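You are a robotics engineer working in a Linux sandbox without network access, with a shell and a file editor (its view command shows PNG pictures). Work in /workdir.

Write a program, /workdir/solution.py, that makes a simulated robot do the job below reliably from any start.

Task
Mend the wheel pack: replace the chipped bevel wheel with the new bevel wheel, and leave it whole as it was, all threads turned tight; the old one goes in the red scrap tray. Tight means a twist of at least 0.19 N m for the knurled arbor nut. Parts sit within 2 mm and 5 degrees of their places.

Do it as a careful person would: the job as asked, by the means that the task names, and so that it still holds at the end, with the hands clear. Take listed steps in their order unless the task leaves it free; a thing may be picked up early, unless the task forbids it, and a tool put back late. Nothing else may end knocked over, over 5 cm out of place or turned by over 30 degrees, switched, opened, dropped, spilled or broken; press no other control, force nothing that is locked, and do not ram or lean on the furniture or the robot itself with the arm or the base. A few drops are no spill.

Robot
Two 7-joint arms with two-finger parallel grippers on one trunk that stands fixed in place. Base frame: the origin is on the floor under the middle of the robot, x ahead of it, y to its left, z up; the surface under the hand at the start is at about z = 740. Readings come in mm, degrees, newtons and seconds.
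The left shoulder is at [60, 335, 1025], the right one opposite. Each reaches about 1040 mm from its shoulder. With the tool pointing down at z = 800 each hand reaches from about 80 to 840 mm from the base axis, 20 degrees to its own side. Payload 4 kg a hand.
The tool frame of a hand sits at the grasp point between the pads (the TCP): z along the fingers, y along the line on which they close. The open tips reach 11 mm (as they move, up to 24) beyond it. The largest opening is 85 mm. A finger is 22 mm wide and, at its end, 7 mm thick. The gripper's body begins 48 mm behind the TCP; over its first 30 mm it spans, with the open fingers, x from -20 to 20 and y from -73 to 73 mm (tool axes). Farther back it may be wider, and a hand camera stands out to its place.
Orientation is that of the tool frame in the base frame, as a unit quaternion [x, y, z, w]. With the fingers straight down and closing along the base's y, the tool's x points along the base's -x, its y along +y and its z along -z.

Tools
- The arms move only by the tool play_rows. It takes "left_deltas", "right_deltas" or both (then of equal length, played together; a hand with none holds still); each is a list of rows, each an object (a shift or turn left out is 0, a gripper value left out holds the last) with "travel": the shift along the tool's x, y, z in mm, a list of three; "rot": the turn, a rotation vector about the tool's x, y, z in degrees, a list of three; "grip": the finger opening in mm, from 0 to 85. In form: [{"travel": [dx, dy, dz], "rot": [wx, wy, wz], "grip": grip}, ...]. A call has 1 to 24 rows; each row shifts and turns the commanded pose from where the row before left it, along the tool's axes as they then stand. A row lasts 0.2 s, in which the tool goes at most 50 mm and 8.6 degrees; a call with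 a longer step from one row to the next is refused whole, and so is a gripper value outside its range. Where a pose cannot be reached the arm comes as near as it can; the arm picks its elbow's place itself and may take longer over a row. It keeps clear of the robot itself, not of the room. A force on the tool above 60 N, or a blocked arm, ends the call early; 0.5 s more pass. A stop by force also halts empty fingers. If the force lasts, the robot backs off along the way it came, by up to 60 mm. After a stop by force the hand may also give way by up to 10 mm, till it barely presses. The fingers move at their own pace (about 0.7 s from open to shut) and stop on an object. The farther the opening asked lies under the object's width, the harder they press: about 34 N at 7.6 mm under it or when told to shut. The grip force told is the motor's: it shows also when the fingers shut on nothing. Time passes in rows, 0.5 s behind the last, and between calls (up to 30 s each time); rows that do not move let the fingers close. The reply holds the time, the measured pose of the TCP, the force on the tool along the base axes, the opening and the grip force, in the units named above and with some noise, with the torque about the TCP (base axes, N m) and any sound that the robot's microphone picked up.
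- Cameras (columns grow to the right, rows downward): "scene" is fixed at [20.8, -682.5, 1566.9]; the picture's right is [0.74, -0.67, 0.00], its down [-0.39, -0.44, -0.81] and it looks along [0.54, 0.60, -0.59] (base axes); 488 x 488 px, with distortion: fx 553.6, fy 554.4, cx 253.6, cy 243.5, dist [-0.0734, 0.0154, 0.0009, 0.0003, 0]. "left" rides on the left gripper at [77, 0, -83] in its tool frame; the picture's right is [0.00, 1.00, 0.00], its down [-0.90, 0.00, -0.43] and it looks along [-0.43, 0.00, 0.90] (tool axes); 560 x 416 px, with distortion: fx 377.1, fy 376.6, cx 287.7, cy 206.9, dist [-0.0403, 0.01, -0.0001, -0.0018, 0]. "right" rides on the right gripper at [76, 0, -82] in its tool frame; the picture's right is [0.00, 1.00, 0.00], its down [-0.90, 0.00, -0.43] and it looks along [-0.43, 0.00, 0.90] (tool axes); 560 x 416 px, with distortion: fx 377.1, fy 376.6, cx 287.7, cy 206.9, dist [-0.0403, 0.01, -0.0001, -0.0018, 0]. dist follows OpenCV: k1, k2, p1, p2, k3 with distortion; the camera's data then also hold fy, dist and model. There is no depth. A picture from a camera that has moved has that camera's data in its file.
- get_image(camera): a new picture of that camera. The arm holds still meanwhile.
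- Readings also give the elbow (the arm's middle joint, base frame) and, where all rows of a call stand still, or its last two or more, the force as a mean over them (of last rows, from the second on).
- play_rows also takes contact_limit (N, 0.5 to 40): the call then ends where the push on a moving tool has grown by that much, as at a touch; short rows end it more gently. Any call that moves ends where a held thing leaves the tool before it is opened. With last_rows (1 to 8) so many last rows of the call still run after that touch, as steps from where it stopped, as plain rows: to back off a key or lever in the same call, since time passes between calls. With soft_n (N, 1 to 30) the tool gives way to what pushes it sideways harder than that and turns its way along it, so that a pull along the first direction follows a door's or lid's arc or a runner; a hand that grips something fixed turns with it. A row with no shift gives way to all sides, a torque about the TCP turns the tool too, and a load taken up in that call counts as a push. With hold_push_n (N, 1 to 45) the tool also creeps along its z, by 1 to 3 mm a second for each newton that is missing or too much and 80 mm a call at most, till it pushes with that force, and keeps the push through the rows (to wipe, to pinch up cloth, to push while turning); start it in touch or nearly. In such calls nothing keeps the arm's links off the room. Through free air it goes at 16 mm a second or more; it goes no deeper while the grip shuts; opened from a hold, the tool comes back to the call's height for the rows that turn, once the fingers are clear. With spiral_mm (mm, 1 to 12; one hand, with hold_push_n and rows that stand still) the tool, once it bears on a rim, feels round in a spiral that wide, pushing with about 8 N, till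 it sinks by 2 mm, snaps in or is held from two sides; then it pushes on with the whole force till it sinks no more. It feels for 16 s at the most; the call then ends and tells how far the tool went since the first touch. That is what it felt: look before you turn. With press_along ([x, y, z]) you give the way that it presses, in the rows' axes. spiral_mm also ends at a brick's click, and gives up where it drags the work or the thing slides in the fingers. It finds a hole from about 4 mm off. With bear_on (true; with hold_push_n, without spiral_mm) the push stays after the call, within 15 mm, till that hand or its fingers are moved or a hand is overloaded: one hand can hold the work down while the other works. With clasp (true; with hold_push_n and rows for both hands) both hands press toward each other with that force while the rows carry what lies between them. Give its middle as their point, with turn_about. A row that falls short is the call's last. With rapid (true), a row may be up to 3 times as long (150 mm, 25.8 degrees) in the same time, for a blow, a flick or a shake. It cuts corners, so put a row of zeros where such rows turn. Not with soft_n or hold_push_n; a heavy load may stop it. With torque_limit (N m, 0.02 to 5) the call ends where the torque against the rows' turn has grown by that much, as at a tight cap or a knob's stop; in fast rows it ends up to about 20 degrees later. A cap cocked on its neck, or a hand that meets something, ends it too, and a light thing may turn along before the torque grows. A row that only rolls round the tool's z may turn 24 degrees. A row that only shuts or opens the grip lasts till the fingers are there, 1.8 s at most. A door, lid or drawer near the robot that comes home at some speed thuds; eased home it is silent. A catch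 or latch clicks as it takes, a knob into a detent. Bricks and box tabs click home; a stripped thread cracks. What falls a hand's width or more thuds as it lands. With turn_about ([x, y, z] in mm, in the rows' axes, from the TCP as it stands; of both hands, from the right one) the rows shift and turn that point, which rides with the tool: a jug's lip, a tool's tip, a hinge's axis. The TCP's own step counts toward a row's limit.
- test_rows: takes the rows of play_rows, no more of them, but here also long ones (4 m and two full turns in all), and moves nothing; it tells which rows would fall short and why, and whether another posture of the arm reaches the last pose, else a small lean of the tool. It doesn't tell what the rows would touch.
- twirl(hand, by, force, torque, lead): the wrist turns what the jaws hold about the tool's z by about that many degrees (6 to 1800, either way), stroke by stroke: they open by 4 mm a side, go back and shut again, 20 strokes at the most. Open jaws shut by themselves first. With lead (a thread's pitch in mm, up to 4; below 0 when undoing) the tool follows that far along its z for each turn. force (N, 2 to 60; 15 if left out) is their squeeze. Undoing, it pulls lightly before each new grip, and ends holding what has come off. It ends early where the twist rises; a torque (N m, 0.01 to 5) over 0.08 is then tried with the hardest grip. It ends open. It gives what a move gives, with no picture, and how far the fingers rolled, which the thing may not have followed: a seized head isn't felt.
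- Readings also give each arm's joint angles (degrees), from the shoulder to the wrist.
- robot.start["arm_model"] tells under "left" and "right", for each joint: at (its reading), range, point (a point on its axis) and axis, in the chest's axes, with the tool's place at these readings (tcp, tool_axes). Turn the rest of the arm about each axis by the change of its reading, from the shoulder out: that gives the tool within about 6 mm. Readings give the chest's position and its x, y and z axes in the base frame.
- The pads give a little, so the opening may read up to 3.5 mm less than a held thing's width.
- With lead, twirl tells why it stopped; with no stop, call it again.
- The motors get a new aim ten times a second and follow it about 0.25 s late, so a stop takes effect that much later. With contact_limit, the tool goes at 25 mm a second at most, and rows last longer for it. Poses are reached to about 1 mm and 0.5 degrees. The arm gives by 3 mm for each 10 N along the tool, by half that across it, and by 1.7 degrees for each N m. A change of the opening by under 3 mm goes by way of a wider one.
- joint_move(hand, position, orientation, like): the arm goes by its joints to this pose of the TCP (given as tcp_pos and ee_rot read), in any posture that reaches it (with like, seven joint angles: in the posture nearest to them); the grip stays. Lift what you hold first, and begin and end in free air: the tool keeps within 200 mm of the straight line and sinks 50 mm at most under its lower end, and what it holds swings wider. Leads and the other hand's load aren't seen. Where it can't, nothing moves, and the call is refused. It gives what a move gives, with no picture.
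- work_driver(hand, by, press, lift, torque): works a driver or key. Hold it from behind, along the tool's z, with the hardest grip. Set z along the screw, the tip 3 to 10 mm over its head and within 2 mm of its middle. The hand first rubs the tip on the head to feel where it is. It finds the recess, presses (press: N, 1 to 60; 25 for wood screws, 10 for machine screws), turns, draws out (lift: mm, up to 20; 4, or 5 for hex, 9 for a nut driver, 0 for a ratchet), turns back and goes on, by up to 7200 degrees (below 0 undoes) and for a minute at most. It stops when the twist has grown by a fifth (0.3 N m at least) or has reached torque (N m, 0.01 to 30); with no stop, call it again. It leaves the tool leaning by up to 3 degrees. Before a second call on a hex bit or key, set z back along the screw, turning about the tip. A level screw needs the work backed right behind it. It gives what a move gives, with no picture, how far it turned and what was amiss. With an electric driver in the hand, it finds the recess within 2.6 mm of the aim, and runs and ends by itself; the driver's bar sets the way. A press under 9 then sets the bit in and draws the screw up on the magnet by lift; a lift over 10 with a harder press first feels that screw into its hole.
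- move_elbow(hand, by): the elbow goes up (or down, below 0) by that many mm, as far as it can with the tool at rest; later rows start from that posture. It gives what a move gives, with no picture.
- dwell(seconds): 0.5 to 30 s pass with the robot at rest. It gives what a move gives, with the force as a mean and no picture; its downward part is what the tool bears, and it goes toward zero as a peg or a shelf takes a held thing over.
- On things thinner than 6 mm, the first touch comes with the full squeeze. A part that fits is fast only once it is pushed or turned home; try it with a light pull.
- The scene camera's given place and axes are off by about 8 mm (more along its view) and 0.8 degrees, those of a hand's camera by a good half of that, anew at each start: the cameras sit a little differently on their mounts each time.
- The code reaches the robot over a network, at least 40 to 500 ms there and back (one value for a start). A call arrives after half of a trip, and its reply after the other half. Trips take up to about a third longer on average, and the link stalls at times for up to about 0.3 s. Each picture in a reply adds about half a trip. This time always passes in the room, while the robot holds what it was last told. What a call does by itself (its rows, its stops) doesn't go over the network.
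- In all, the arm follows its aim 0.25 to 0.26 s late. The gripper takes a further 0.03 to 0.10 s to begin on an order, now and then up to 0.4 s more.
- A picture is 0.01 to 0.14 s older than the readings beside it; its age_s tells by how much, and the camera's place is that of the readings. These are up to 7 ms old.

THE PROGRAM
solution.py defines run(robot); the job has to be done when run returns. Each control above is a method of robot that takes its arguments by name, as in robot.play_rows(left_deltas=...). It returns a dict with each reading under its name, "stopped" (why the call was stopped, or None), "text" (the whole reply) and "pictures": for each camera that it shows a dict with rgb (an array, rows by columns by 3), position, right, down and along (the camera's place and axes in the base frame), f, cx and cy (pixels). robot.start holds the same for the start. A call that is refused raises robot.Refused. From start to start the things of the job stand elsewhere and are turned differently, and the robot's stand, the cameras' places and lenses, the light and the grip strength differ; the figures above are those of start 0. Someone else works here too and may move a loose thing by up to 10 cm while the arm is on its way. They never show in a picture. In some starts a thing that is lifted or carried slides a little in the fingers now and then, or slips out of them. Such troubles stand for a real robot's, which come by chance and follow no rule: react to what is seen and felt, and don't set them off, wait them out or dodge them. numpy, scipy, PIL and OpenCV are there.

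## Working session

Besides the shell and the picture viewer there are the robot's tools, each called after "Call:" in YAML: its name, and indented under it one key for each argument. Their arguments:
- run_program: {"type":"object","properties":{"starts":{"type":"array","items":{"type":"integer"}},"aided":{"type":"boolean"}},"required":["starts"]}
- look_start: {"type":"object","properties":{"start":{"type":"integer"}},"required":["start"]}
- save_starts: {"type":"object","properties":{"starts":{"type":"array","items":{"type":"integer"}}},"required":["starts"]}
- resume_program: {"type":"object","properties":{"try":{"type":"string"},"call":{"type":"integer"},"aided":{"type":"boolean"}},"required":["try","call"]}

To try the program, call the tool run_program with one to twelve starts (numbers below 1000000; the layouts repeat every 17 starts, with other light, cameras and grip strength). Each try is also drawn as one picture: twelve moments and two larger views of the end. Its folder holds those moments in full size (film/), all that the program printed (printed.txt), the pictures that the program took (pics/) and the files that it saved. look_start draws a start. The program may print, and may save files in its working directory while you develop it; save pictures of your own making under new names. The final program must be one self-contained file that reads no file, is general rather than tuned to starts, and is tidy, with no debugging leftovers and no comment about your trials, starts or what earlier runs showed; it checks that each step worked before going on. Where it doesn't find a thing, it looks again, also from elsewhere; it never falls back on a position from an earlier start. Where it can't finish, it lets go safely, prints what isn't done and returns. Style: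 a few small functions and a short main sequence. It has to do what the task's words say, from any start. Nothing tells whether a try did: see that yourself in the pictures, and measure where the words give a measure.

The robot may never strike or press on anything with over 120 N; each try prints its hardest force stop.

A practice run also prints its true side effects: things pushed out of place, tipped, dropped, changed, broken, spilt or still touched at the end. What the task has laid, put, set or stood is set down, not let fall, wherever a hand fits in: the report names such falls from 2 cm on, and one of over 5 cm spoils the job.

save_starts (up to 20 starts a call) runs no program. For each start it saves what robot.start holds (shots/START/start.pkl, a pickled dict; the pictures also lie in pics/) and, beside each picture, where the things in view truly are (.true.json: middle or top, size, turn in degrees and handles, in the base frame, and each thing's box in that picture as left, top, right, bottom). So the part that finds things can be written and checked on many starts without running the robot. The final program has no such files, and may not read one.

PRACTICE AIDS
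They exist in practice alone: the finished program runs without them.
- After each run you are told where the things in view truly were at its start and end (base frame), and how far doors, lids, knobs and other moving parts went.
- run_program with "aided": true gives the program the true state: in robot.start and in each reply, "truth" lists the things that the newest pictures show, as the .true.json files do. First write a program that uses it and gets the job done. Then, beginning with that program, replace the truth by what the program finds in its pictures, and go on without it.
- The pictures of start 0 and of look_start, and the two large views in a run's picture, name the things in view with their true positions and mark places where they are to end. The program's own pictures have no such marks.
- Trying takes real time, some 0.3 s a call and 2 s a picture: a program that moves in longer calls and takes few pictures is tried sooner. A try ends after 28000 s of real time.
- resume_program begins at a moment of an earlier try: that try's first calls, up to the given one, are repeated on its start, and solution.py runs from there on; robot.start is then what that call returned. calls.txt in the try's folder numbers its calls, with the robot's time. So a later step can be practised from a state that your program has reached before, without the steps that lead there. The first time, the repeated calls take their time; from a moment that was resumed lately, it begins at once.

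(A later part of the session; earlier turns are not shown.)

```bash
cd /workdir && ls && wc -l core.py tail.py && cat core.py | sed -n 1,420p
```

```text
aided.py
core.py
dat2.py
data.py
drop.py
ex1.py
ex2.py
ex3.py
ex4.py
ex5.py
ex6.py
fk.py
geo.py
lib0.py
mont.py
old
patch1.py
patch2.py
patch3.py
pics
runs
shots
sm.sh
solution.py
start0
t1.py
t10.py
t11.py
t12.py
t13.py
t14.py
t15.py
t16.py
t17.py
t18.py
t19.py
t2.py
t3.py
t4.py
t5.py
t6.py
t7.py
t8.py
t9.py
tail.py
tt.sh
view
vis0.py
vis1.py
  818 core.py
   88 tail.py
  906 total
"""Replace the chipped bevel wheel of the wheel pack with the new one.

Lengths are in mm, angles in degrees. A thing's place is its foot: the middle of its underside.
"""
from collections import namedtuple
from contextlib import suppress
from functools import partial

import cv2
import numpy as np
from scipy.optimize import least_squares
from scipy.spatial.transform import Rotation as Rot

UP = np.array([0., 0., 1.])
FLAT = np.array([1., 1., 0.])
BENCH = 740.
ARBOR_TOP = BENCH + 176
TRAVEL = BENCH + 250            # height of the TCP at which hand and load clear everything
PITCH = 1.4                     # of the nut's thread
THREAD = 6.                     # how far the nut rises before it comes free
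STROKE = 132                    # turn of the wrist per grip on the nut
TIGHT = 0.35                    # N m; leaves a margin over the 0.19 asked for

# Colours as boxes in (log R/G, log B/G, log brightness), relative to the bench.
COLOURS = {
    'bench': ((-.08, -.07, -1.0), (.07, .09, .6)),
    'steel': ((.06, -.28, -.9), (.26, -.04, 2.)),
    'black': ((.02, -.28, -3.), (.28, .02, -.1)),
    'brown': ((.02, -.5, -3.), (.5, .02, -.3)),
    'blue': ((-1., .17, -2.), (.08, 1., 1.)),
    'green': ((-.4, -.8, -2.), (.02, -.22, 1.)),
    'orange': ((.28, -1., -2.), (.9, -.36, 1.)),
    'red': ((.45, -.34, -2.), (1.5, .15, 1.)),
}

# bands: (colour, radius, height) of rings that tell a thing from others.
# edges: (radius, height) of its circular edges.
# width: where it is gripped. tilt: of the tool then. pads: height of the pads' middle over its foot.
# seat: height of its foot on the arbor.
Thing = namedtuple('Thing', 'name bands edges height width tilt pads seat', defaults=[None] * 6)
PACK = Thing('wheel pack', (('steel', 16, 178.5), ('green', 35.5, 150), ('bench', 125, 0)),
             ((21.3, 178.5), (10.6, 178.2), (37.5, 150), (33.4, 150), (30.6, 143.5)))
TRAY = Thing('red scrap tray', (('red', 58, 0), ('red', 67, 20), ('bench', 105, 15)))
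NUT = Thing('arbor nut', (('steel', 13.5, 16), ('steel', 19, 16), ('bench', 35.5, 36)),
            ((21.25, 15.9), (10.55, 15.7), (21.35, .3)), 16, 43, 0, 14, BENCH + 162.5)
LONG = Thing('long spacer', (('black', 13.3, 32), ('bench', 25, 16)),
             ((15.85, 31.9), (10.6, 31.8), (15.85, .2)), 32, 32, 0, 26, BENCH + 130)
CUP = Thing('cup wheel', (('steel', 17, 8), ('green', 35.5, 28), ('bench', 48, 20)),
            ((37.5, 28), (33.4, 28), (30.6, 21.5), (23.4, 8), (10.6, 7.5)), 28, 75, 0, 23, BENCH + 122)
MID = Thing('middle spacer', (('blue', 13.8, 16), ('bench', 26, 8)),
            ((16.75, 15.8), (10.45, 15.6), (16.75, .3)), 16, 34, 0, 14, BENCH + 106)
NEW = Thing('new bevel wheel', (('steel', 30, 8), ('orange', 40.3, 6), ('bench', 55, 0)),
            ((43.7, 2), (35.9, 8), (10.8, 20)), 20, 46, 35, 24.6, BENCH + 86)
OLD = NEW._replace(name='chipped bevel wheel', bands=(('steel', 17, 20), ('steel', 31, 8), ('brown', 40.3, 6)))
SPACERS = (LONG, MID)           # these can come to lie on their sides

# The hand and wrist as balls in the tool frame: x, y, z, radius.
BALLS = np.array([[0, 0, 0, 35], [0, 45, -45, 30], [0, -45, -45, 30], [85, 0, -90, 28], [0, 0, -110, 60],
                  [0, 0, -180, 60], [70, 0, -150, 50], [0, 0, -250, 55], [0, 0, -310, 60]], float)


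class Trouble(Exception):
    """A step did not work."""


class OutOfReach(Trouble):
    """The arm did not get where it was sent."""


class Stranded(Trouble):
    """A hand does not find a thing, or does not get at it."""


class Lost(Trouble):
    """The part has to be fetched again."""


class Missed(Lost):
    """The part was not where the fingers went for it."""


def ring(radius, height=0., n=48):
    a = (np.arange(n) + .5) * 2 * np.pi / n
    return np.c_[radius * np.cos(a), radius * np.sin(a), np.full(n, height)]


def grid(middle, half, step):
    k = np.arange(-half, half + 1e-6, step)
    return middle + np.array(np.meshgrid(k, k, [0])).reshape(3, -1).T


def apart(a, b):
    """Horizontal distance."""
    return np.linalg.norm((a - b) * FLAT, axis=-1)


def unit(vectors):
    return vectors / np.maximum(np.linalg.norm(vectors, axis=-1, keepdims=True), 1e-9)


def along(heading):
    return np.array([np.cos(np.radians(heading)), np.sin(np.radians(heading)), 0])


def wrap(angle):
    return (angle + 180) % 360 - 180


def attitude(heading, tilt, roll=0.):
    """Fingers down, the camera toward `heading`, the tips leaning that way by `tilt`."""
    return Rot.from_euler('ZYX', [heading, -tilt, 180 + roll], degrees=True)


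def corrected(picture, fix):
    """Place and axes of a camera that sits shifted by fix[:3] and turned by fix[3:] on its mount."""
    axes = np.array([picture['right'], picture['down'], picture['along']], float)
    return picture['position'] + fix[:3] @ axes, Rot.from_rotvec(-fix[3:], degrees=True).as_matrix() @ axes


def outline(thing, eye, lying=None):
    """Points on the edges that show from `eye`, about the thing's place, and the directions across and along them.

    The thing stands upright, or lies with its axis toward the heading `lying`.
    """
    turn, shift = Rot.identity(), np.zeros(3)
    if lying is not None:
        turn = Rot.from_euler('ZY', [lying, 90], degrees=True)
        shift = UP * thing.width / 2 - along(lying) * thing.height / 2
    eye = turn.inv().apply(eye - shift)
    points = np.vstack([ring(r, z) for r, z in thing.edges])
    points = points[(points[:, 2] > 1) | (np.sum(points * FLAT * (eye - points), axis=1) > 0)]
    tangents = np.cross(UP, points)
    if lying is not None:
        side = unit(np.cross(UP, eye)) * thing.width / 2
        flanks = [s * side + UP * z for s in (-1, 1) for z in np.arange(1, thing.height, 1.5)]
        points, tangents = np.vstack([points, flanks]), np.vstack([tangents, [UP] * len(flanks)])
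    across = unit(np.cross(tangents, points - eye))
    return turn.apply(points) + shift, turn.apply(across), turn.apply(unit(np.cross(across, points - eye)))


def tones(picture):
    """The smoothed picture, and each pixel's (log R/G, log B/G, log brightness)."""
    rgb = cv2.GaussianBlur(picture['rgb'].astype(np.float32), (0, 0), .8)
    r, g, b = np.log(rgb + 4).transpose(2, 0, 1)
    return rgb, np.dstack([r - g, b - g, (r + g + b) / 3])


def bench_tone(picture):
    """How a camera renders the bench, which is the bluer half of a picture from above."""
    tone = tones(picture)[1]
    blue = tone[..., 1] - tone[..., 0]
    return np.median(tone[blue >= np.median(blue)], axis=0)


class View:
    """A picture that is read at points of the base frame, with its colours relative to the bench's."""

    def __init__(self, picture, fix, bench):
        self.picture = picture
        self.place, self.axes = corrected(picture, fix)
        self.rgb, tone = tones(picture)
        for _ in range(2):
            alike = tone[np.linalg.norm(tone[..., :2] - bench[:2], axis=2) < .08]
            bench = np.median(alike, axis=0) if len(alike) else bench
        self.tone = tone - bench

    def sample(self, image, points):
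        p = self.picture
        k1, k2, p1, p2, k3 = p['dist']
        x, y, z = np.moveaxis((points - self.place) @ self.axes.T, -1, 0)
        x, y = (np.clip(c / np.maximum(z, 1), -2, 2) for c in (x, y))
        r = x * x + y * y
        u = (x * k + 2 * p1 * x * y + p2 * (r + 2 * x * x)) * p['f'] + p['cx']
        v = (y * k + 2 * p2 * x * y + p1 * (r + 2 * y * y)) * p['fy'] + p['cy']
        return cv2.remap(image, u.astype(np.float32), v.astype(np.float32), cv2.INTER_LINEAR, borderValue=np.nan)

    def share(self, colour, places, points):
        """For each place, the share of `points` around it that show the colour."""
        mask = cv2.inRange(self.tone, *COLOURS[colour]).astype(np.float32) / 255
        return np.nan_to_num(self.sample(mask, np.atleast_2d(places)[:, None] + points)).mean(1)

    def likeness(self, bands, feet, bare=1.):
        """How well the colours match at each foot (0 to 1); a share `bare` of bench around it counts as whole."""
        shares = [self.share(c, feet, ring(r, z, 32)) / (bare if c == 'bench' else 1) for c, r, z in bands]
        return np.minimum(shares, 1).prod(0)

    def contrast(self, feet, points, offsets):
        a, b = (self.sample(self.rgb, feet[:, None] + (points + s * offsets)) for s in (1, -1))
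        return np.nan_to_num(np.linalg.norm(a - b, axis=2))

    def fit(self, thing, foot, span, depth=0, lying=None):
        """Lay the thing's edges on the picture's; gives its place and how well they fit (up to 1)."""
        points, across, lengthwise = outline(thing, self.place - foot, lying)
        ray = foot + points.mean(0) * UP - self.place
        pixel = np.linalg.norm(ray) / self.picture['f']
        step = 1.5 * pixel
        n, m = int(span / step) + 1, int(np.ceil(depth / step / 4))
        for gap in (1.4 * pixel, .9 * pixel, .9 * pixel):
            feet = np.vstack([grid(foot + unit(ray) * 4 * step * k, n * step, step) for k in range(-m, m + 1)])
            batches = (self.contrast(f, points, gap * across) for f in np.array_split(feet, len(feet) // 3000 + 1))
            foot = feet[np.concatenate([np.mean(c / (c + 15), axis=1) for c in batches]).argmax()]
            step, n, m = step / 3, 4, 4 * (depth > 0)
        a, b = (self.contrast(foot[None], points, gap * way) for way in (across, lengthwise))
        return foot, np.mean((a - b) / (a + b + 8))

    def fit_lying(self, part, place):
        """As fit, for a part on its side; also gives the heading of its axis, along which its shade is even."""
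        back = grid(UP * part.width * .9, part.height / 6, 2)
        toward_eye = [a for a in range(0, 360, 3) if along(a) @ (self.place - place) >= 0]
        for _ in range(2):
            axis = min(toward_eye, key=lambda a: self.contrast(place[None], back, 3 * along(a)).mean())
            place, quality = self.fit(part, place, 7, lying=axis)
        return place, quality, axis

    def best_match(self, bands, fit=None):
        """The place on the bench that matches best, or None: colours propose places, edges decide."""
        feet = grid(self.place * FLAT + UP * BENCH, 420, 3)
        feet = feet[~np.isnan(self.sample(self.rgb, feet.reshape(281, -1, 3))[..., 0].ravel())]
        scores = np.concatenate([self.likeness(bands, f) for f in np.array_split(feet, 4)])
        if fit is None:
            return feet[scores >= .9 * scores.max()].mean(0) if scores.max() > .4 else None
        best, most = None, .38
        for _ in range(6):
            guess = feet[scores.argmax()]
            if scores.max() > .6 * most:
                foot, quality = fit(guess)
                merit = quality * self.likeness(bands, foot, .6)[0]
                if merit > most:
                    best, most = foot * FLAT + UP * BENCH, merit
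            scores[apart(feet, guess) < 14] = 0
        return best

    def find(self, thing):
        """The thing's place on the bench, or None."""
        if thing is TRAY:
            return self.best_match(thing.bands)
        place = self.best_match(thing.bands, lambda foot: self.fit(thing, foot, 7, 12 * (thing is PACK)))
        if place is None and thing in SPACERS:
            colour, r = thing.bands[0][0], thing.width / 2
            bands = (colour, thing.height / 6, r), (colour, thing.height * .4, r), ('bench', r + 11, r)
            place = self.best_match(bands, lambda foot: self.fit_lying(thing, foot)[:2])
        return place

    def confirm(self, part, foot):
        """The part's exact foot if it stands within a few mm of `foot`, else None."""
        exact, quality = self.fit(part, foot, 7)
        own = [band for band in part.bands if band[0] != 'bench']
        return exact if quality > .33 and self.likeness(own, exact)[0] > .3 else None


class Hand:
    """One arm with its gripper and camera. Moves start from the measured pose."""

    def __init__(self, robot, side):
        self.robot, self.side = robot, side
        self.sign = 1 if side == 'left' else -1
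        self.shoulder = np.array([60., 335 * self.sign, 1025])
        self.home = self.shoulder + [390, 15 * self.sign, 65]
        self.fix = np.zeros(6)                      # how the camera sits on its mount
        self.bench = bench_tone(robot.start['pictures'][side])
        self.arbor = np.array([600., 0, BENCH])     # the pack's foot: where to look first, then as seen
        self.spots = []                             # free places on the bench
        self.held = self.other = None
        self.read(robot.start)

    def read(self, reply):
        self.pos = np.array(reply[self.side + '_tcp_pos'], float)
        heading, pitch, roll = Rot.from_quat(reply[self.side + '_ee_rot']).as_euler('ZYX', degrees=True)
        self.heading = self.bearing(self.pos) + wrap(heading - self.bearing(self.pos))
        self.tilt, self.roll = -pitch, wrap(roll - 180)
        self.forearm_roll = reply[self.side + '_joint angles'][4]
        self.opening = reply[self.side + '_opening']
        self.twist = abs(reply[self.side + '_ft_torque'][2])

    def bearing(self, point):
        x, y, _ = point - self.shoulder
        return np.degrees(np.arctan2(y, x))

    def play(self, rows, **limits):
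        """Play rows; tells whether one of the limits ended them."""
        for i in range(0, len(rows), 24):
            reply = self.robot.play_rows(**{self.side + '_deltas': rows[i:i + 24]}, **limits)
            self.read(reply)
            if self.held and (self.opening < self.held.width - 6 or 'left the tool' in (reply['stopped'] or '')):
                part, self.held = self.held, None
                raise Lost(f'the {part.name} slipped out of the fingers')
            if reply['stopped']:
                if not limits:
                    raise Trouble(f'the {self.side} arm was stopped: {reply["stopped"]}')
                return True
        return False

    def go(self, goal, heading=None, tilt=None, step=40., grip=None, **limits):
        """Move the TCP along a straight line; tells whether it touched something on the way."""
        start = np.r_[self.pos, self.heading, self.tilt, self.roll]
        end = np.r_[goal, start[3:]] if heading is None else np.r_[goal, heading, tilt, 0]
        n = int(max(np.linalg.norm((end - start)[:3]) / step, np.linalg.norm((end - start)[3:]) / 8.3)) + 1
        way = np.linspace(start, end, n + 1)
        turns = [attitude(*pose[3:]) for pose in way]
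        rows = [{'travel': turns[k].inv().apply(way[k + 1, :3] - way[k, :3]).tolist(),
                 'rot': (turns[k].inv() * turns[k + 1]).as_rotvec(degrees=True).tolist()} for k in range(n)]
        if grip is not None:
            rows[0]['grip'] = float(grip)
        touched = self.play(rows, **limits)
        if not touched and (np.linalg.norm(self.pos - goal) > 12 or abs(self.tilt - end[4]) > 5):
            raise OutOfReach(f'the {self.side} hand does not reach {np.round(goal)}')
        return touched

    def settle(self, goal, heading, tilt, within=.5):
        self.go(goal, heading, tilt, step=30)
        for _ in range(4):
            if apart(self.pos, goal) < within and abs(self.pos[2] - goal[2]) < 2 * within:
                break
            self.go(self.pos + .65 * (goal - self.pos), heading, tilt)

    def rise(self, height=TRAVEL, step=30., **limits):
        return self.pos[2] < height - 2 and self.go(self.pos * FLAT + UP * height, step=step, **limits)

    def unfold(self):
        """Go by the joints to the rest pose, with the elbow up; a wound-up wrist is straightened on the way."""
        with suppress(OutOfReach):
            self.rise()
            if self.pos[2] < self.home[2] - 20:
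                self.go((self.pos + self.home) / 2 * FLAT + self.home * UP)
        wound, ahead = self.forearm_roll, self.home + [250, 0, 90]
        hops = [(ahead, 65, [0, 5, 0, 110, wound, 0, -wound]), (ahead, 80, [0, 5, 0, 120, 0, -30, 0])]
        for place, tilt, like in hops * (abs(wound) > 80) + [(self.home, 0, [0, 12, 0, 80, 0, 88, 0])]:
            with suppress(self.robot.Refused):
                self.read(self.robot.joint_move(hand=self.side, position=place.tolist(), like=like,
                                                orientation=attitude(0, tilt).as_quat().tolist()))

    def travel(self, goal, heading, tilt, grip=None):
        """Rise and go to a pose high above everything; if the arm winds itself up, unfold it and come again."""
        with suppress(OutOfReach):
            self.rise()
            self.go(goal, heading, tilt, grip=grip)
            if abs(self.forearm_roll) < 100 + abs(tilt):
                return
        self.unfold()
        self.go(goal, heading, tilt, grip=grip)

    def rest(self):
        self.travel(self.home, 0, 0)

    def open(self, width):
        self.held = None
        self.play([{'grip': float(width)}])

    def close_on(self, part):
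        self.play([{'grip': part.width - 15.}])
        if not -5 < self.opening - part.width < 2.5:
            raise Missed(f'the fingers missed the {part.name}')
        self.held = part

    def look(self):
        return View(self.robot.get_image(camera=self.side)['pictures'][self.side], self.fix, self.bench)

    def gaps(self, tcp, heading, tilt):
        """How far the parts of the hand would be from the pack in that pose."""
        balls = tcp + attitude(heading, tilt).apply(BALLS[:, :3])
        beside, above = np.maximum([apart(balls, self.arbor) - 48, balls[:, 2] - ARBOR_TOP], 0)
        return np.hypot(beside, above) - BALLS[:, 3]

    def stretch(self, tcp, heading, tilt):
        """From the shoulder to the wrist, once the tool has risen from that pose to the height for travel."""
        return np.linalg.norm(tcp * FLAT + UP * TRAVEL - attitude(heading, tilt).apply(UP * 310) - self.shoulder)

    def fits(self, tcp, heading, tilt):
        clear = apart(tcp - attitude(heading, tilt).apply(UP * 310), self.other.home) > 190
        return clear and self.gaps(tcp, heading, tilt).min() > -10 and self.stretch(tcp, heading, tilt) < 728

    def strain(self, tcp, heading, tilt):
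        """How awkward a pose is: near the pack, leaflet, side wall or other hand, or the ends of the reach."""
        wrist, elbow = tcp - attitude(heading, tilt).apply([UP * 310, UP * 620])
        turn = abs(heading - self.bearing(tcp))
        excess = [*(2 * (30 - self.gaps(tcp, heading, tilt))),
                  wrist[0] - self.arbor[0] - .7 * (wrist[2] - BENCH - 170),
                  (elbow[1] - self.arbor[1]) * self.sign - 370,
                  240 - apart(wrist, self.other.home),
                  360 - apart(wrist, self.shoulder),
                  self.stretch(tcp, heading, tilt) - 670,
                  4 * (turn - 130)]
        return np.sum(np.maximum(excess, 0) ** 2) / 50 + turn / 10

    def headings(self, point):
        return self.bearing(point) + np.arange(-130, 131, 10)

    def look_down(self, point, height=350):
        """Take a picture of a point on the bench from `height` over it, past the fingers and what they hold."""
        def tcp(heading):
            eye = point * FLAT + UP * (BENCH + height) - along(heading) * (130 if self.held else 30)
            return eye - attitude(heading, 25).apply([77, 0, -83])
        heading = min(self.headings(point), key=lambda h: self.strain(tcp(h), h, 25))
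        self.travel(tcp(heading), heading, 25, None if self.held else 85)
        return self.look()


def search(hand, thing, guess):
    """Look for a thing on the bench, over the guess first, then all around; gives its place and the view."""
    around = [np.array([x, y * hand.sign, BENCH]) for x in (340, 520, 700) for y in (-130, 100, 330)]
    for point in [guess] + sorted(around, key=lambda p: apart(p, guess)):
        with suppress(OutOfReach):
            view = hand.look_down(point, 480 if thing in (PACK, TRAY) else 350)
            place = view.find(thing)
            if place is not None:
                return place, view
    raise Stranded(f'the {thing.name} was not found')


def calibrate(hand, guess):
    """Find the arbor, and with it how the camera sits, by looking at the pack from several sides."""
    for spread in (60, 45, 75):
        hand.fix = np.zeros(6)
        foot, _ = search(hand, PACK, guess)
        view = hand.look_down(foot, 400)
        sightings = [sighting(view, view.fit(PACK, foot, 16, 16)[0])]
        least = 0 if foot[1] * hand.sign > -15 else 35
        for turn, tilt in ((-spread, least), (0, 35), (spread, least)):
            hand.fix, foot, _ = reconcile(sightings)
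```

```bash
cd /workdir && cat core.py | sed -n 420,900p; cat tail.py; cat sm.sh tt.sh
```

```text
            hand.fix, foot, _ = reconcile(sightings)
            heading = hand.bearing(foot) + turn
            hand.go(foot + UP * 228 - along(heading) * tilt / 3, heading, tilt)
            view = hand.look()
            sightings.append(sighting(view, view.fit(PACK, foot, 9, 12)[0]))
        hand.fix, hand.arbor, misfit = reconcile(sightings)
        if misfit < 2:
            return
    raise Trouble(f'the {hand.side} camera\'s views of the pack do not agree')


def sighting(view, foot):
    """A picture and where its camera saw the top of the pack, in the camera's own axes."""
    return view.picture, view.axes @ (foot + UP * 165 - view.place)


def reconcile(sightings):
    """The camera's correction and the pack's foot that explain all sightings, and the misfit."""
    def errors(x):
        result = [x[:6] / [4, 4, 6, .4, .4, .4]]
        for picture, seen in sightings:
            place, axes = corrected(picture, x[:6])
            point = axes @ (np.r_[x[6:], BENCH + 165] - place)
            result += [(point[:2] / point[2] - seen[:2] / seen[2]) / .0015, [(point[2] / seen[2] - 1) / .006]]
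        return np.concatenate(result)
    best = least_squares(errors, np.r_[np.zeros(6), sightings[0][0]['position'][:2]])
    return best.x[:6], np.r_[best.x[6:], BENCH], np.sqrt(np.mean(best.fun[6:] ** 2))


def free_spots(hand):
    """Places on the bare bench, before the pack and well apart, where this hand can lay parts; the best first."""
    middle = hand.arbor + [-110, 90 * hand.sign, 0]
    view = hand.look_down(middle, 490)
    places = grid(middle, 260, 10)
    bare = np.min([view.share('bench', places, ring(r)) for r in (10, 30, 50, 70)], axis=0)
    out, gap = apart(places, hand.shoulder), apart(places, hand.arbor)
    excess = np.array([380 - out, out - 620, 175 - gap, places[:, 0] - hand.arbor[0] + 30])
    cost = gap + abs(places[:, 1]) / 4 + 1000 * (1 - bare) + 5 * np.maximum(excess, 0).sum(0)
    spots = []
    for _ in range(5):
        spots.append(places[cost.argmin()])
        cost += 15 * np.maximum(100 - apart(places, spots[-1]), 0)
    return spots


def hold(part):
    """Where the part's foot lies in the tool frame when it is held as planned; the pads advance as they close."""
    pads = np.sqrt(57.15 ** 2 - (part.width / 2 - 5.46) ** 2) - 43.53
    return UP * pads - attitude(0, part.tilt).inv().apply(UP * part.pads)


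def tcp_for(part, foot, heading, in_hand=None):
    return foot - attitude(heading, part.tilt).apply(hold(part) if in_hand is None else in_hand)


def wide(part):
    """The opening with which the fingers come and go; the long spacer is reached inside the cup wheel."""
    return part.width + 9 if part is LONG else min(part.width + 18, 85)


def awkwardness(hand, part, foot, heading, view=None):
    """The strain of gripping a part on the bench that way; more if a view shows things where the fingers go."""
    strain = hand.strain(tcp_for(part, foot, heading), heading, part.tilt)
    if view is None:
        return strain
    sides = [along(heading + 90) * s * (part.width / 2 + d) for s in (-1, 1) for d in (16, 28)]
    return strain + 80 * (1 - view.share('bench', foot + sides, ring(8, 8, 8)).mean())


def best_heading(hand, part, foot, view=None):
    return min(hand.headings(foot), key=lambda heading: awkwardness(hand, part, foot, heading, view))


def measure_hold(hand, part):
    """Where the held part's foot really lies in the tool frame."""
    turn = attitude(hand.heading, hand.tilt, hand.roll)
    foot, quality = hand.look().fit(part, hand.pos + turn.apply(hold(part)) - UP * 3, 11, 10)
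    return turn.inv().apply(foot - hand.pos) * [1, 0, 1] if quality > .25 else hold(part)


def grips_on_stray(hand, part, place, view):
    """Ways to grip a part, the best first: (grip, heading, tilt of the tool at which it comes to stand upright)."""
    if view.confirm(part, place) is not None:
        grip = part._replace(pads=max(part.pads, 18))
        ways = [(grip._replace(tilt=t), heading, t, 0) for t in (-20, 50) for heading in hand.headings(place)[::2]]
    else:
        axis = view.fit_lying(part, place)[2]
        ways = []
        for quarter, width in enumerate((part.width, part.height) * 2):
            grip = part._replace(width=width, pads=part.width / 2 + 3)
            heading = hand.bearing(place) + wrap(axis + 90 * quarter - hand.bearing(place))
            ways += [(grip._replace(tilt=tilt), heading, end, 200 * (quarter % 2) + abs(tilt + 20) / 4)
                     for tilt, end in ((-20, 40), (0, 60), (50, -10))]
    ways.sort(key=lambda way: awkwardness(hand, way[0], place, way[1], view) + way[3])
    return [(g, h, end) for g, h, end, _ in ways if hand.fits(tcp_for(g, place, h), h, g.tilt)]


def take_stray(hand, part, place, view):
    """Lift a part that lies on its side, far off or close to the pack, so that it can be set down upright."""
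    for grip, heading, tilt in grips_on_stray(hand, part, place, view)[:4]:
        tcp = tcp_for(grip, place, heading)
        with suppress(OutOfReach):
            reach_over(hand, grip, place, heading, min(grip.width + 20, 85))
            if not hand.go(tcp + UP * 40, step=10, contact_limit=5):
                hand.settle(tcp + UP * 35, heading, grip.tilt, within=1.2)
                hand.go(tcp, step=4, contact_limit=5)
        if hand.pos[2] < tcp[2] + 4:
            hand.close_on(grip)
            hand.held = grip._replace(tilt=tilt)
            return hand.rise()
    raise Stranded(f'the {hand.side} hand does not get at the {part.name}')


def approach(hand, part, foot, heading):
    """Bring the open fingers around a part, looking on the way; tells whether that worked."""
    reach_over(hand, part, foot, heading, wide(part))
    for height, allowed in ((45, 8), (max(part.height - part.pads + 15, 13), 2)):
        hand.settle(tcp_for(part, foot, heading) + UP * height, heading, part.tilt, within=height / 30)
        seen = hand.look().confirm(part, foot)
        if seen is None or apart(seen, foot) > allowed:
            return False
        foot = seen
    tcp = tcp_for(part, foot, heading)
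    hand.go(tcp, step=4, contact_limit=6)
    return hand.pos[2] < tcp[2] + 2.5


def take_from_bench(hand, part, place):
    """Find a part on the bench, grip it and lift it; one that lies awkwardly is first stood on a free spot."""
    for _ in range(6):
        place, view = search(hand, part, place)
        heading = best_heading(hand, part, place, view)
        fallen = part in SPACERS and view.confirm(part, place) is None
        cramped = part.tilt == 0 and not hand.fits(tcp_for(part, place, heading), heading, 0)
        if fallen or cramped:
            take_stray(hand, part, place, view)
            place = lay_on_bench(hand, hand.held)
        elif approach(hand, part, place, heading):
            hand.close_on(part)
            return hand.rise()
    raise Stranded(f'the {hand.side} hand does not get a grip on the {part.name}')


def reach_over(hand, part, foot, heading, grip=None):
    """Travel, high above everything, till the tool is over the place where it holds a part at `foot`."""
    hand.travel(tcp_for(part, foot, heading) * FLAT + UP * TRAVEL, heading, part.tilt, grip)


def on_arbor(hand, height):
    return hand.arbor * FLAT + UP * height


def reach_onto_arbor(hand, part, heading):
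    """Bring the open fingers around the topmost part of the pack; gives the TCP's place."""
    tcp = tcp_for(part, on_arbor(hand, part.seat), heading)
    reach_over(hand, part, hand.arbor, heading, wide(part))
    hand.settle(tcp + UP * 22, heading, part.tilt)
    hand.go(tcp, step=4, contact_limit=6)
    if hand.pos[2] > tcp[2] + 4:
        raise Missed(f'the fingers met something over the {part.name}')
    return tcp


def take_from_arbor(hand, part, heading=None):
    """Grip the topmost part of the pack and draw it off the arbor."""
    if part is NUT:
        return unscrew(hand)
    tcp = reach_onto_arbor(hand, part, hand.bearing(hand.arbor) if heading is None else heading)
    hand.close_on(part)
    for _ in range(4):
        if not hand.rise(tcp[2] + ARBOR_TOP + 16 - part.seat, step=5, contact_limit=15):
            return hand.rise()
    raise Trouble(f'the {part.name} is stuck on the arbor')


def set_down(hand, part, foot):
    """Lower the held part till it stands, let go and withdraw."""
    tcp = tcp_for(part, foot, hand.heading)
    hand.go(tcp + UP * 45, step=30)
    hand.go(tcp - UP * 8, step=4, contact_limit=4)
    if hand.pos[2] > tcp[2] + 15:
        raise Trouble(f'something is in the way of the {part.name}')
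    hand.open(wide(part))
    hand.rise()


def lay_on_bench(hand, part):
    """Set the held part down on a spot that is seen to be bare, and give that spot."""
    for _ in range(10):
        hand.spots = hand.spots or free_spots(hand)
        spot = hand.spots.pop(0)
        heading = best_heading(hand, part, spot)
        hand.travel(spot * FLAT + UP * TRAVEL - 20 * along(heading), heading, 0)
        if hand.look().share('bench', spot, np.vstack([ring(r) for r in (10, 25, 40)]))[0] > .75:
            reach_over(hand, part, spot, heading)
            set_down(hand, part, spot)
            return spot
    raise Trouble(f'there is no room on the bench for the {part.name}')


def find_tray(hand, guess):
    try:
        return search(hand, TRAY, guess)[0]
    except Stranded as trouble:
        raise Trouble(trouble) from None


def lay_in_tray(hand, part, tray):
    """Set the held wheel down in the tray, once the tray's floor shows around it."""
    for _ in range(4):
        reach_over(hand, part, tray, best_heading(hand, part, tray))
        hand.go(tcp_for(part, tray, hand.heading) + UP * 50, step=30)
        rim = ring(60, 4)
        if hand.look().share('red', tray, rim[rim @ along(hand.heading) > 40])[0] > .8:
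            set_down(hand, part, tray + UP * 4)
            if hand.look().share('red', tray, ring(25, 12))[0] > .7:
                raise Lost(f'the {part.name} does not show in the tray')
            return
        tray = find_tray(hand, tray)
    raise Trouble('the tray does not stay in its place')


def thread_on(hand, part, heading):
    """Feed the held part's bore over the arbor's end; gives the TCP's height where it entered."""
    top = on_arbor(hand, ARBOR_TOP)
    reach_over(hand, part, top, heading)
    for ahead, aside in ((0, 0), (0, 0), (2.5, 0), (-2.5, 0), (0, 2), (0, -2), (5, 0), (-5, 0)):
        hand.go(tcp_for(part, top + UP * 20, heading), heading, part.tilt, step=20)
        tcp = tcp_for(part, top, heading, measure_hold(hand, part))
        hand.settle(tcp + UP * 5 + along(heading) * ahead + along(heading + 90) * aside, heading, part.tilt)
        hand.go(hand.pos - UP * 18, step=2, contact_limit=6)
        if hand.pos[2] < tcp[2] - 4.5:
            return tcp[2]
    lay_on_bench(hand, part)
    raise Lost(f'the {part.name} did not go on the arbor and was laid down for a new grip')


def put_on_arbor(hand, part):
    """Slide the held part down the arbor to its seat, let go and withdraw."""
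    seated = thread_on(hand, part, hand.bearing(hand.arbor)) - ARBOR_TOP + part.seat
    for limit, slack in ((5, 2.5), (6, 2.5), (8, 2.5), (10, 8)):
        hand.go(hand.pos * FLAT + UP * (seated - 8), step=5, contact_limit=limit)
        if hand.pos[2] < seated + slack:
            hand.open(wide(part))
            return hand.rise(step=20)
    raise Trouble(f'the {part.name} does not slide down to its seat')


def roll(angle):
    """Rows that turn the tool about its own axis, following the nut's thread."""
    n = int(np.ceil(abs(angle) / 12))
    return [{'rot': [0, 0, angle / n], 'travel': [0, 0, PITCH * angle / 360 / n]}] * n


def regrip_nut(hand, heading, strokes):
    """Take a new grip on the nut where it stands so many strokes above its seat."""
    foot = on_arbor(hand, NUT.seat + np.clip(strokes * PITCH * STROKE / 360, 0, THREAD))
    hand.open(NUT.width + 10)
    hand.settle(tcp_for(NUT, foot, heading), heading, 0, within=1.2)
    hand.close_on(NUT)


def unscrew(hand):
    """Turn the nut, stroke by stroke, until a light pull lifts it off."""
    heading = hand.bearing(hand.arbor) - STROKE / 2
    reach_onto_arbor(hand, NUT, heading)
    for stroke in range(24):
        regrip_nut(hand, heading, stroke)
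        hand.play(roll(-STROKE))
        if not hand.go(hand.pos + UP * 12, step=2, contact_limit=6):
            return hand.rise()
    raise Trouble('the nut does not come off')


def turn_over(hand, nut):
    """Leave the loose nut on the arbor, take it again from the side and tip it onto its other face on the bench."""
    hand.open(wide(nut))
    grip = nut._replace(tilt=-70, pads=nut.height / 2)
    heading = best_heading(hand, grip, on_arbor(hand, nut.seat))
    reach_over(hand, nut, hand.arbor, heading)
    take_from_arbor(hand, grip, heading)
    hand.go(hand.pos, heading, 0)
    hand.held = nut._replace(tilt=60, pads=nut.width / 2)
    lay_on_bench(hand, hand.held)


def screw_on(hand, nut):
    """Put the held nut on the arbor, run it down, see that it is on its seat and turn it tight."""
    heading = hand.bearing(hand.arbor) + STROKE / 2
    entered = thread_on(hand, nut, heading)
    if entered - hand.pos[2] > ARBOR_TOP - nut.seat - THREAD / 2:
        turn_over(hand, nut)
        raise Lost('the nut slid past the thread and was turned over')
    for stroke in range(24):
        regrip_nut(hand, heading, THREAD / PITCH * 360 / STROKE - stroke)
        if stroke < 2:
            hand.go(hand.pos - UP * 6, step=1, contact_limit=3)
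        if hand.play(roll(STROKE), torque_limit=.15):
            seen, _ = hand.look().fit(nut, on_arbor(hand, nut.seat), 7)
            if apart(seen, hand.arbor) > 1.8:
                break
            for _ in range(12):
                hand.play(roll(2) + [{}, {}])
                if hand.twist > TIGHT:
                    hand.open(wide(nut))
                    return hand.rise()
    hand.open(wide(nut))
    raise Lost('the nut does not run down to its seat')


def transfer(hand, part, source, deliver, helping=False):
    """Fetch a part from the arbor (source None) or the bench and deliver it; go after it if it is lost."""
    for _ in range(10):
        try:
            if hand.held and hand.held is not part:
                source = lay_on_bench(hand, hand.held)
            if not hand.held and source is None:
                take_from_arbor(hand, part)
            elif not hand.held:
                take_from_bench(hand, part, source)
            return deliver(hand, part)
        except OutOfReach as trouble:
            print(f'{trouble}; trying again')
            hand.unfold()
        except Lost as loss:
            print(f'{loss}; trying again')
            over_arbor = apart(hand.pos, hand.arbor) < 25 and not isinstance(loss, Missed)
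            source = None if over_arbor else hand.pos * FLAT + UP * BENCH
            hand.open(wide(part))
        except Stranded as trouble:
            if helping:
                raise
            print(f'{trouble}; the other hand fetches it')
            hand.rest()
            source = transfer(hand.other, part, source, lay_on_bench, helping=True)
            hand.other.rest()
    raise Trouble(f'the {part.name} keeps getting lost')


def scrap(hand, tray):
    """Take the chipped wheel to the tray; if it falls in on the way and can't be gripped there, it stays."""
    try:
        transfer(hand, OLD, None, partial(lay_in_tray, tray=tray))
    except Stranded:
        hand.other.rest()
        if hand.look_down(tray).share('red', tray, grid(UP * 4, 45, 9))[0] > .7:
            raise


def mend(left, right, to_do):
    for hand in (left, right):
        hand.unfold()
    calibrate(left, left.arbor)
    wheel, _ = search(left, NEW, left.arbor + [-80, 170, 0])
    left.rest()
    calibrate(right, left.arbor)
    tray = find_tray(right, right.arbor + [0, -250, 0])
    right.rest()
    near = left if left.arbor[1] > 0 else right
    near.spots = free_spots(near)
    laid = {part: transfer(near, part, None, lay_on_bench) for part in (NUT, LONG, CUP, MID)}
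    near.rest()
    scrap(right, tray)
    right.rest()
    to_do.pop(0)
    transfer(left, NEW, wheel, put_on_arbor)
    left.rest()
    to_do.pop(0)
    for part in (MID, CUP, LONG):
        transfer(near, part, laid[part], put_on_arbor)
    transfer(near, NUT, laid[NUT], screw_on)
    near.rest()


def let_go(hand):
    """Leave what the hand holds on the arbor or on the bench, and clear away."""
    part = hand.held
    try:
        if part and apart(hand.pos, hand.arbor) < 25 and hand.pos[2] < tcp_for(part, UP * ARBOR_TOP, 0)[2] - 4:
            hand.go(tcp_for(part, on_arbor(hand, part.seat), hand.heading), step=4, contact_limit=4)
            hand.open(wide(part))
        elif part:
            lay_on_bench(hand, part)
        hand.rest()
    except Trouble as trouble:
        print(f'while clearing away, {trouble}')


def run(robot):
    left, right = Hand(robot, 'left'), Hand(robot, 'right')
    left.other, right.other = right, left
    to_do = ['chipped wheel into the tray', 'new wheel onto the arbor', 'pack whole and nut tight']
    try:
        mend(left, right, to_do)
        print('The wheel pack is mended.')
    except (Trouble, robot.Refused) as trouble:
        print(f'Stopped: {trouble}. Not done: {", ".join(to_do)}.')
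        for hand in (left, right):
            let_go(hand)


# ---- practice only ----
import pickle as _pk, functools as _ft, traceback as _tb
np.set_printoptions(suppress=True, precision=1, linewidth=200)
_LOG, _TRUE, _S = [], {}, {'n': 0, 't': 0, 'stack': []}
_NAMES = {'arbor nut': 'knurled arbor nut', 'new bevel wheel': 'bevel wheel', 'wheel pack': 'flute wheel'}
def _foot(thing):
    o = _TRUE.get(_NAMES.get(thing.name, thing.name))
    if o is None: return np.full(3, np.nan)
    return np.r_[o['centre'][:2], BENCH if thing in (PACK, TRAY) else o['foot_top_z'][0]]
def _tilt(thing): return _TRUE.get(_NAMES.get(thing.name, thing.name), {}).get('tilt')
def _p(*a): print(f"{_S['t']:.0f}", *a)
class _Proxy:
    def __init__(self, robot): self._r = robot; self.start = robot.start; self.Refused = robot.Refused
    def __getattr__(self, name):
        f = getattr(self._r, name)
        def call(**kw):
            try: r = f(**kw)
            except self.Refused as e: _p('!! refused', name, e, kw.get('like')); raise
            _S['n'] += 1; _S['t'] = r.get('t') or _S['t']
            t = r.get('truth') or []
            if isinstance(t, dict): t = t['things']
            for o in t: _TRUE[o['name']] = o
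            if name == 'get_image':
                p = r['pictures'][kw['camera']]; p['n'] = _S['n']
                _LOG.append(dict(tag='/'.join(_S['stack']), side=kw['camera'], pic=p, truth=t, t=_S['t'], last=_S.get('last')))
            else:
                _S['last'] = {k: v for k, v in r.items() if k not in ('pictures', 'truth', 'text')}
                side = kw.get('hand') or ('left' if 'left_deltas' in kw else 'right')
                extra = [l[:130] for l in r['text'].split('\n') if not l.startswith(('left_', 'right_', 'chest', 't:')) and 'joints allow' not in l]
                _TR.write(f"{_S['n']} {_S['t']} {'/'.join(_S['stack'])} {side[0]} {np.array(r[side + '_tcp_pos'])} F{np.array(r[side + '_force'])} Tz {r[side + '_ft_torque'][2]} o{r[side + '_opening']} q{np.round(r[side + '_joint angles']).astype(int)} {[k for k in kw if 'limit' in k]} {extra}\n")
                odd = [e for e in extra if 'asked' not in e]
                if odd: _p('!!', _S['stack'][-1:], odd)
            return r
        return call
def _trace(name):
    f = globals()[name]
    def g(*a, **k):
        _S['stack'].append(name + ''.join(':' + x.name.split()[0] for x in a if isinstance(x, Thing)))
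        try:
            r = f(*a, **k)
            if name == 'calibrate': _p('calib', a[0].side, a[0].fix.round(2).tolist(), 'arbor', a[0].arbor, 'err', a[0].arbor - _foot(PACK))
            if name == 'reconcile' and len(a[0]) > 3: _p('misfit', round(r[2], 2))
            if name == 'grips_on_stray': _p('ways', a[0].side, a[2], [(g.width, g.tilt, round(h), t) for g, h, t in r[:3]], {k: v for k, v in _TRUE.get(_NAMES.get(a[1].name, a[1].name), {}).items() if k in ('centre', 'yaw', 'tilt')})
            if name == 'free_spots': _p('spots', [s[:2].round().tolist() for s in r])
            if name == 'measure_hold':
                h = a[0]; _p('hold', a[1].name, r - hold(a[1]), 'true', attitude(h.heading, h.tilt, h.roll).inv().apply(_foot(a[1]) - h.pos) - hold(a[1]), _tilt(a[1]))
            return r
        except Trouble as e:
            if not hasattr(e, 'told'): e.told = 1; _p('raised in', _S['stack'][-1], repr(e))
            raise
        finally: _S['stack'].pop()
    globals()[name] = g
for _n in 'calibrate reconcile search free_spots measure_hold take_from_bench take_from_arbor lay_on_bench lay_in_tray put_on_arbor take_stray grips_on_stray turn_over thread_on let_go unscrew screw_on'.split(): _trace(_n)
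_View = View.__init__
def _init(self, picture, fix, bench): picture['fix'] = fix; picture['bench'] = bench; _View(self, picture, fix, bench)
View.__init__ = _init
_fit, _find = View.fit, View.find
def _fit2(self, thing, foot, *a, **k):
    r = _fit(self, thing, foot, *a, **k)
    if k.get('lying') is None: _p('  fit', self.picture['n'], _S['stack'][-1:], thing.name, r[0], 'q', round(float(r[1]), 2), 'moved', r[0] - foot, 'err', r[0] - _foot(thing))
    return r
def _find2(self, thing, *a, **k):
    r = _find(self, thing, *a, **k)
    _p('  find', self.picture['n'], thing.name, r, None if r is None else (r - _foot(thing), _tilt(thing))); return r
View.fit, View.find = _fit2, _find2
_fl = View.fit_lying
def _fl2(self, part, place):
    r = _fl(self, part, place)
    if r[1] > .35: _p('  lying', part.name, r[0], round(float(r[1]), 2), r[2])
    return r
View.fit_lying = _fl2
_unf = Hand.unfold
def _unf2(self):
    w = self.forearm_roll; _unf(self)
    if _S['n'] > 2: _p('unfold', self.side, _S['stack'][-1:], round(w), '->', round(self.forearm_roll))
Hand.unfold = _unf2
_run = run
def run(robot):
    global _TR
    _TR = open('trace.txt', 'w')
    try: _run(_Proxy(robot))
    except Exception: print(_tb.format_exc())
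    finally:
        _TR.close()
        with open('log.pkl', 'wb') as f: _pk.dump(_LOG, f)
        print(' ' * 2500)
#!/bin/bash
# usage: sm.sh runprefix [pattern]
for d in runs/$1_*; do echo "== $d"; grep -E "${2:-raised|!!|Stopped|unfold|mended|Traceback|Error|clearing|DROP|ways}" $d/printed.txt | sed 's/ *$//' | cut -c1-${3:-170} | uniq | head -${4:-14}; done
#!/bin/bash
# usage: tt.sh run pattern
grep -E "$2" runs/$1/trace.txt | sed "s/\['contact_limit'\]/CL/; s/\['torque_limit'\]/TL/; s/\[.stopped in row \([0-9]*\).*asked.*/stop\1/; s/ q\[[^]]*\]//; s/ \[\]//g; s/  */ /g" | cut -d' ' -f1,4- | cut -c1-150
```

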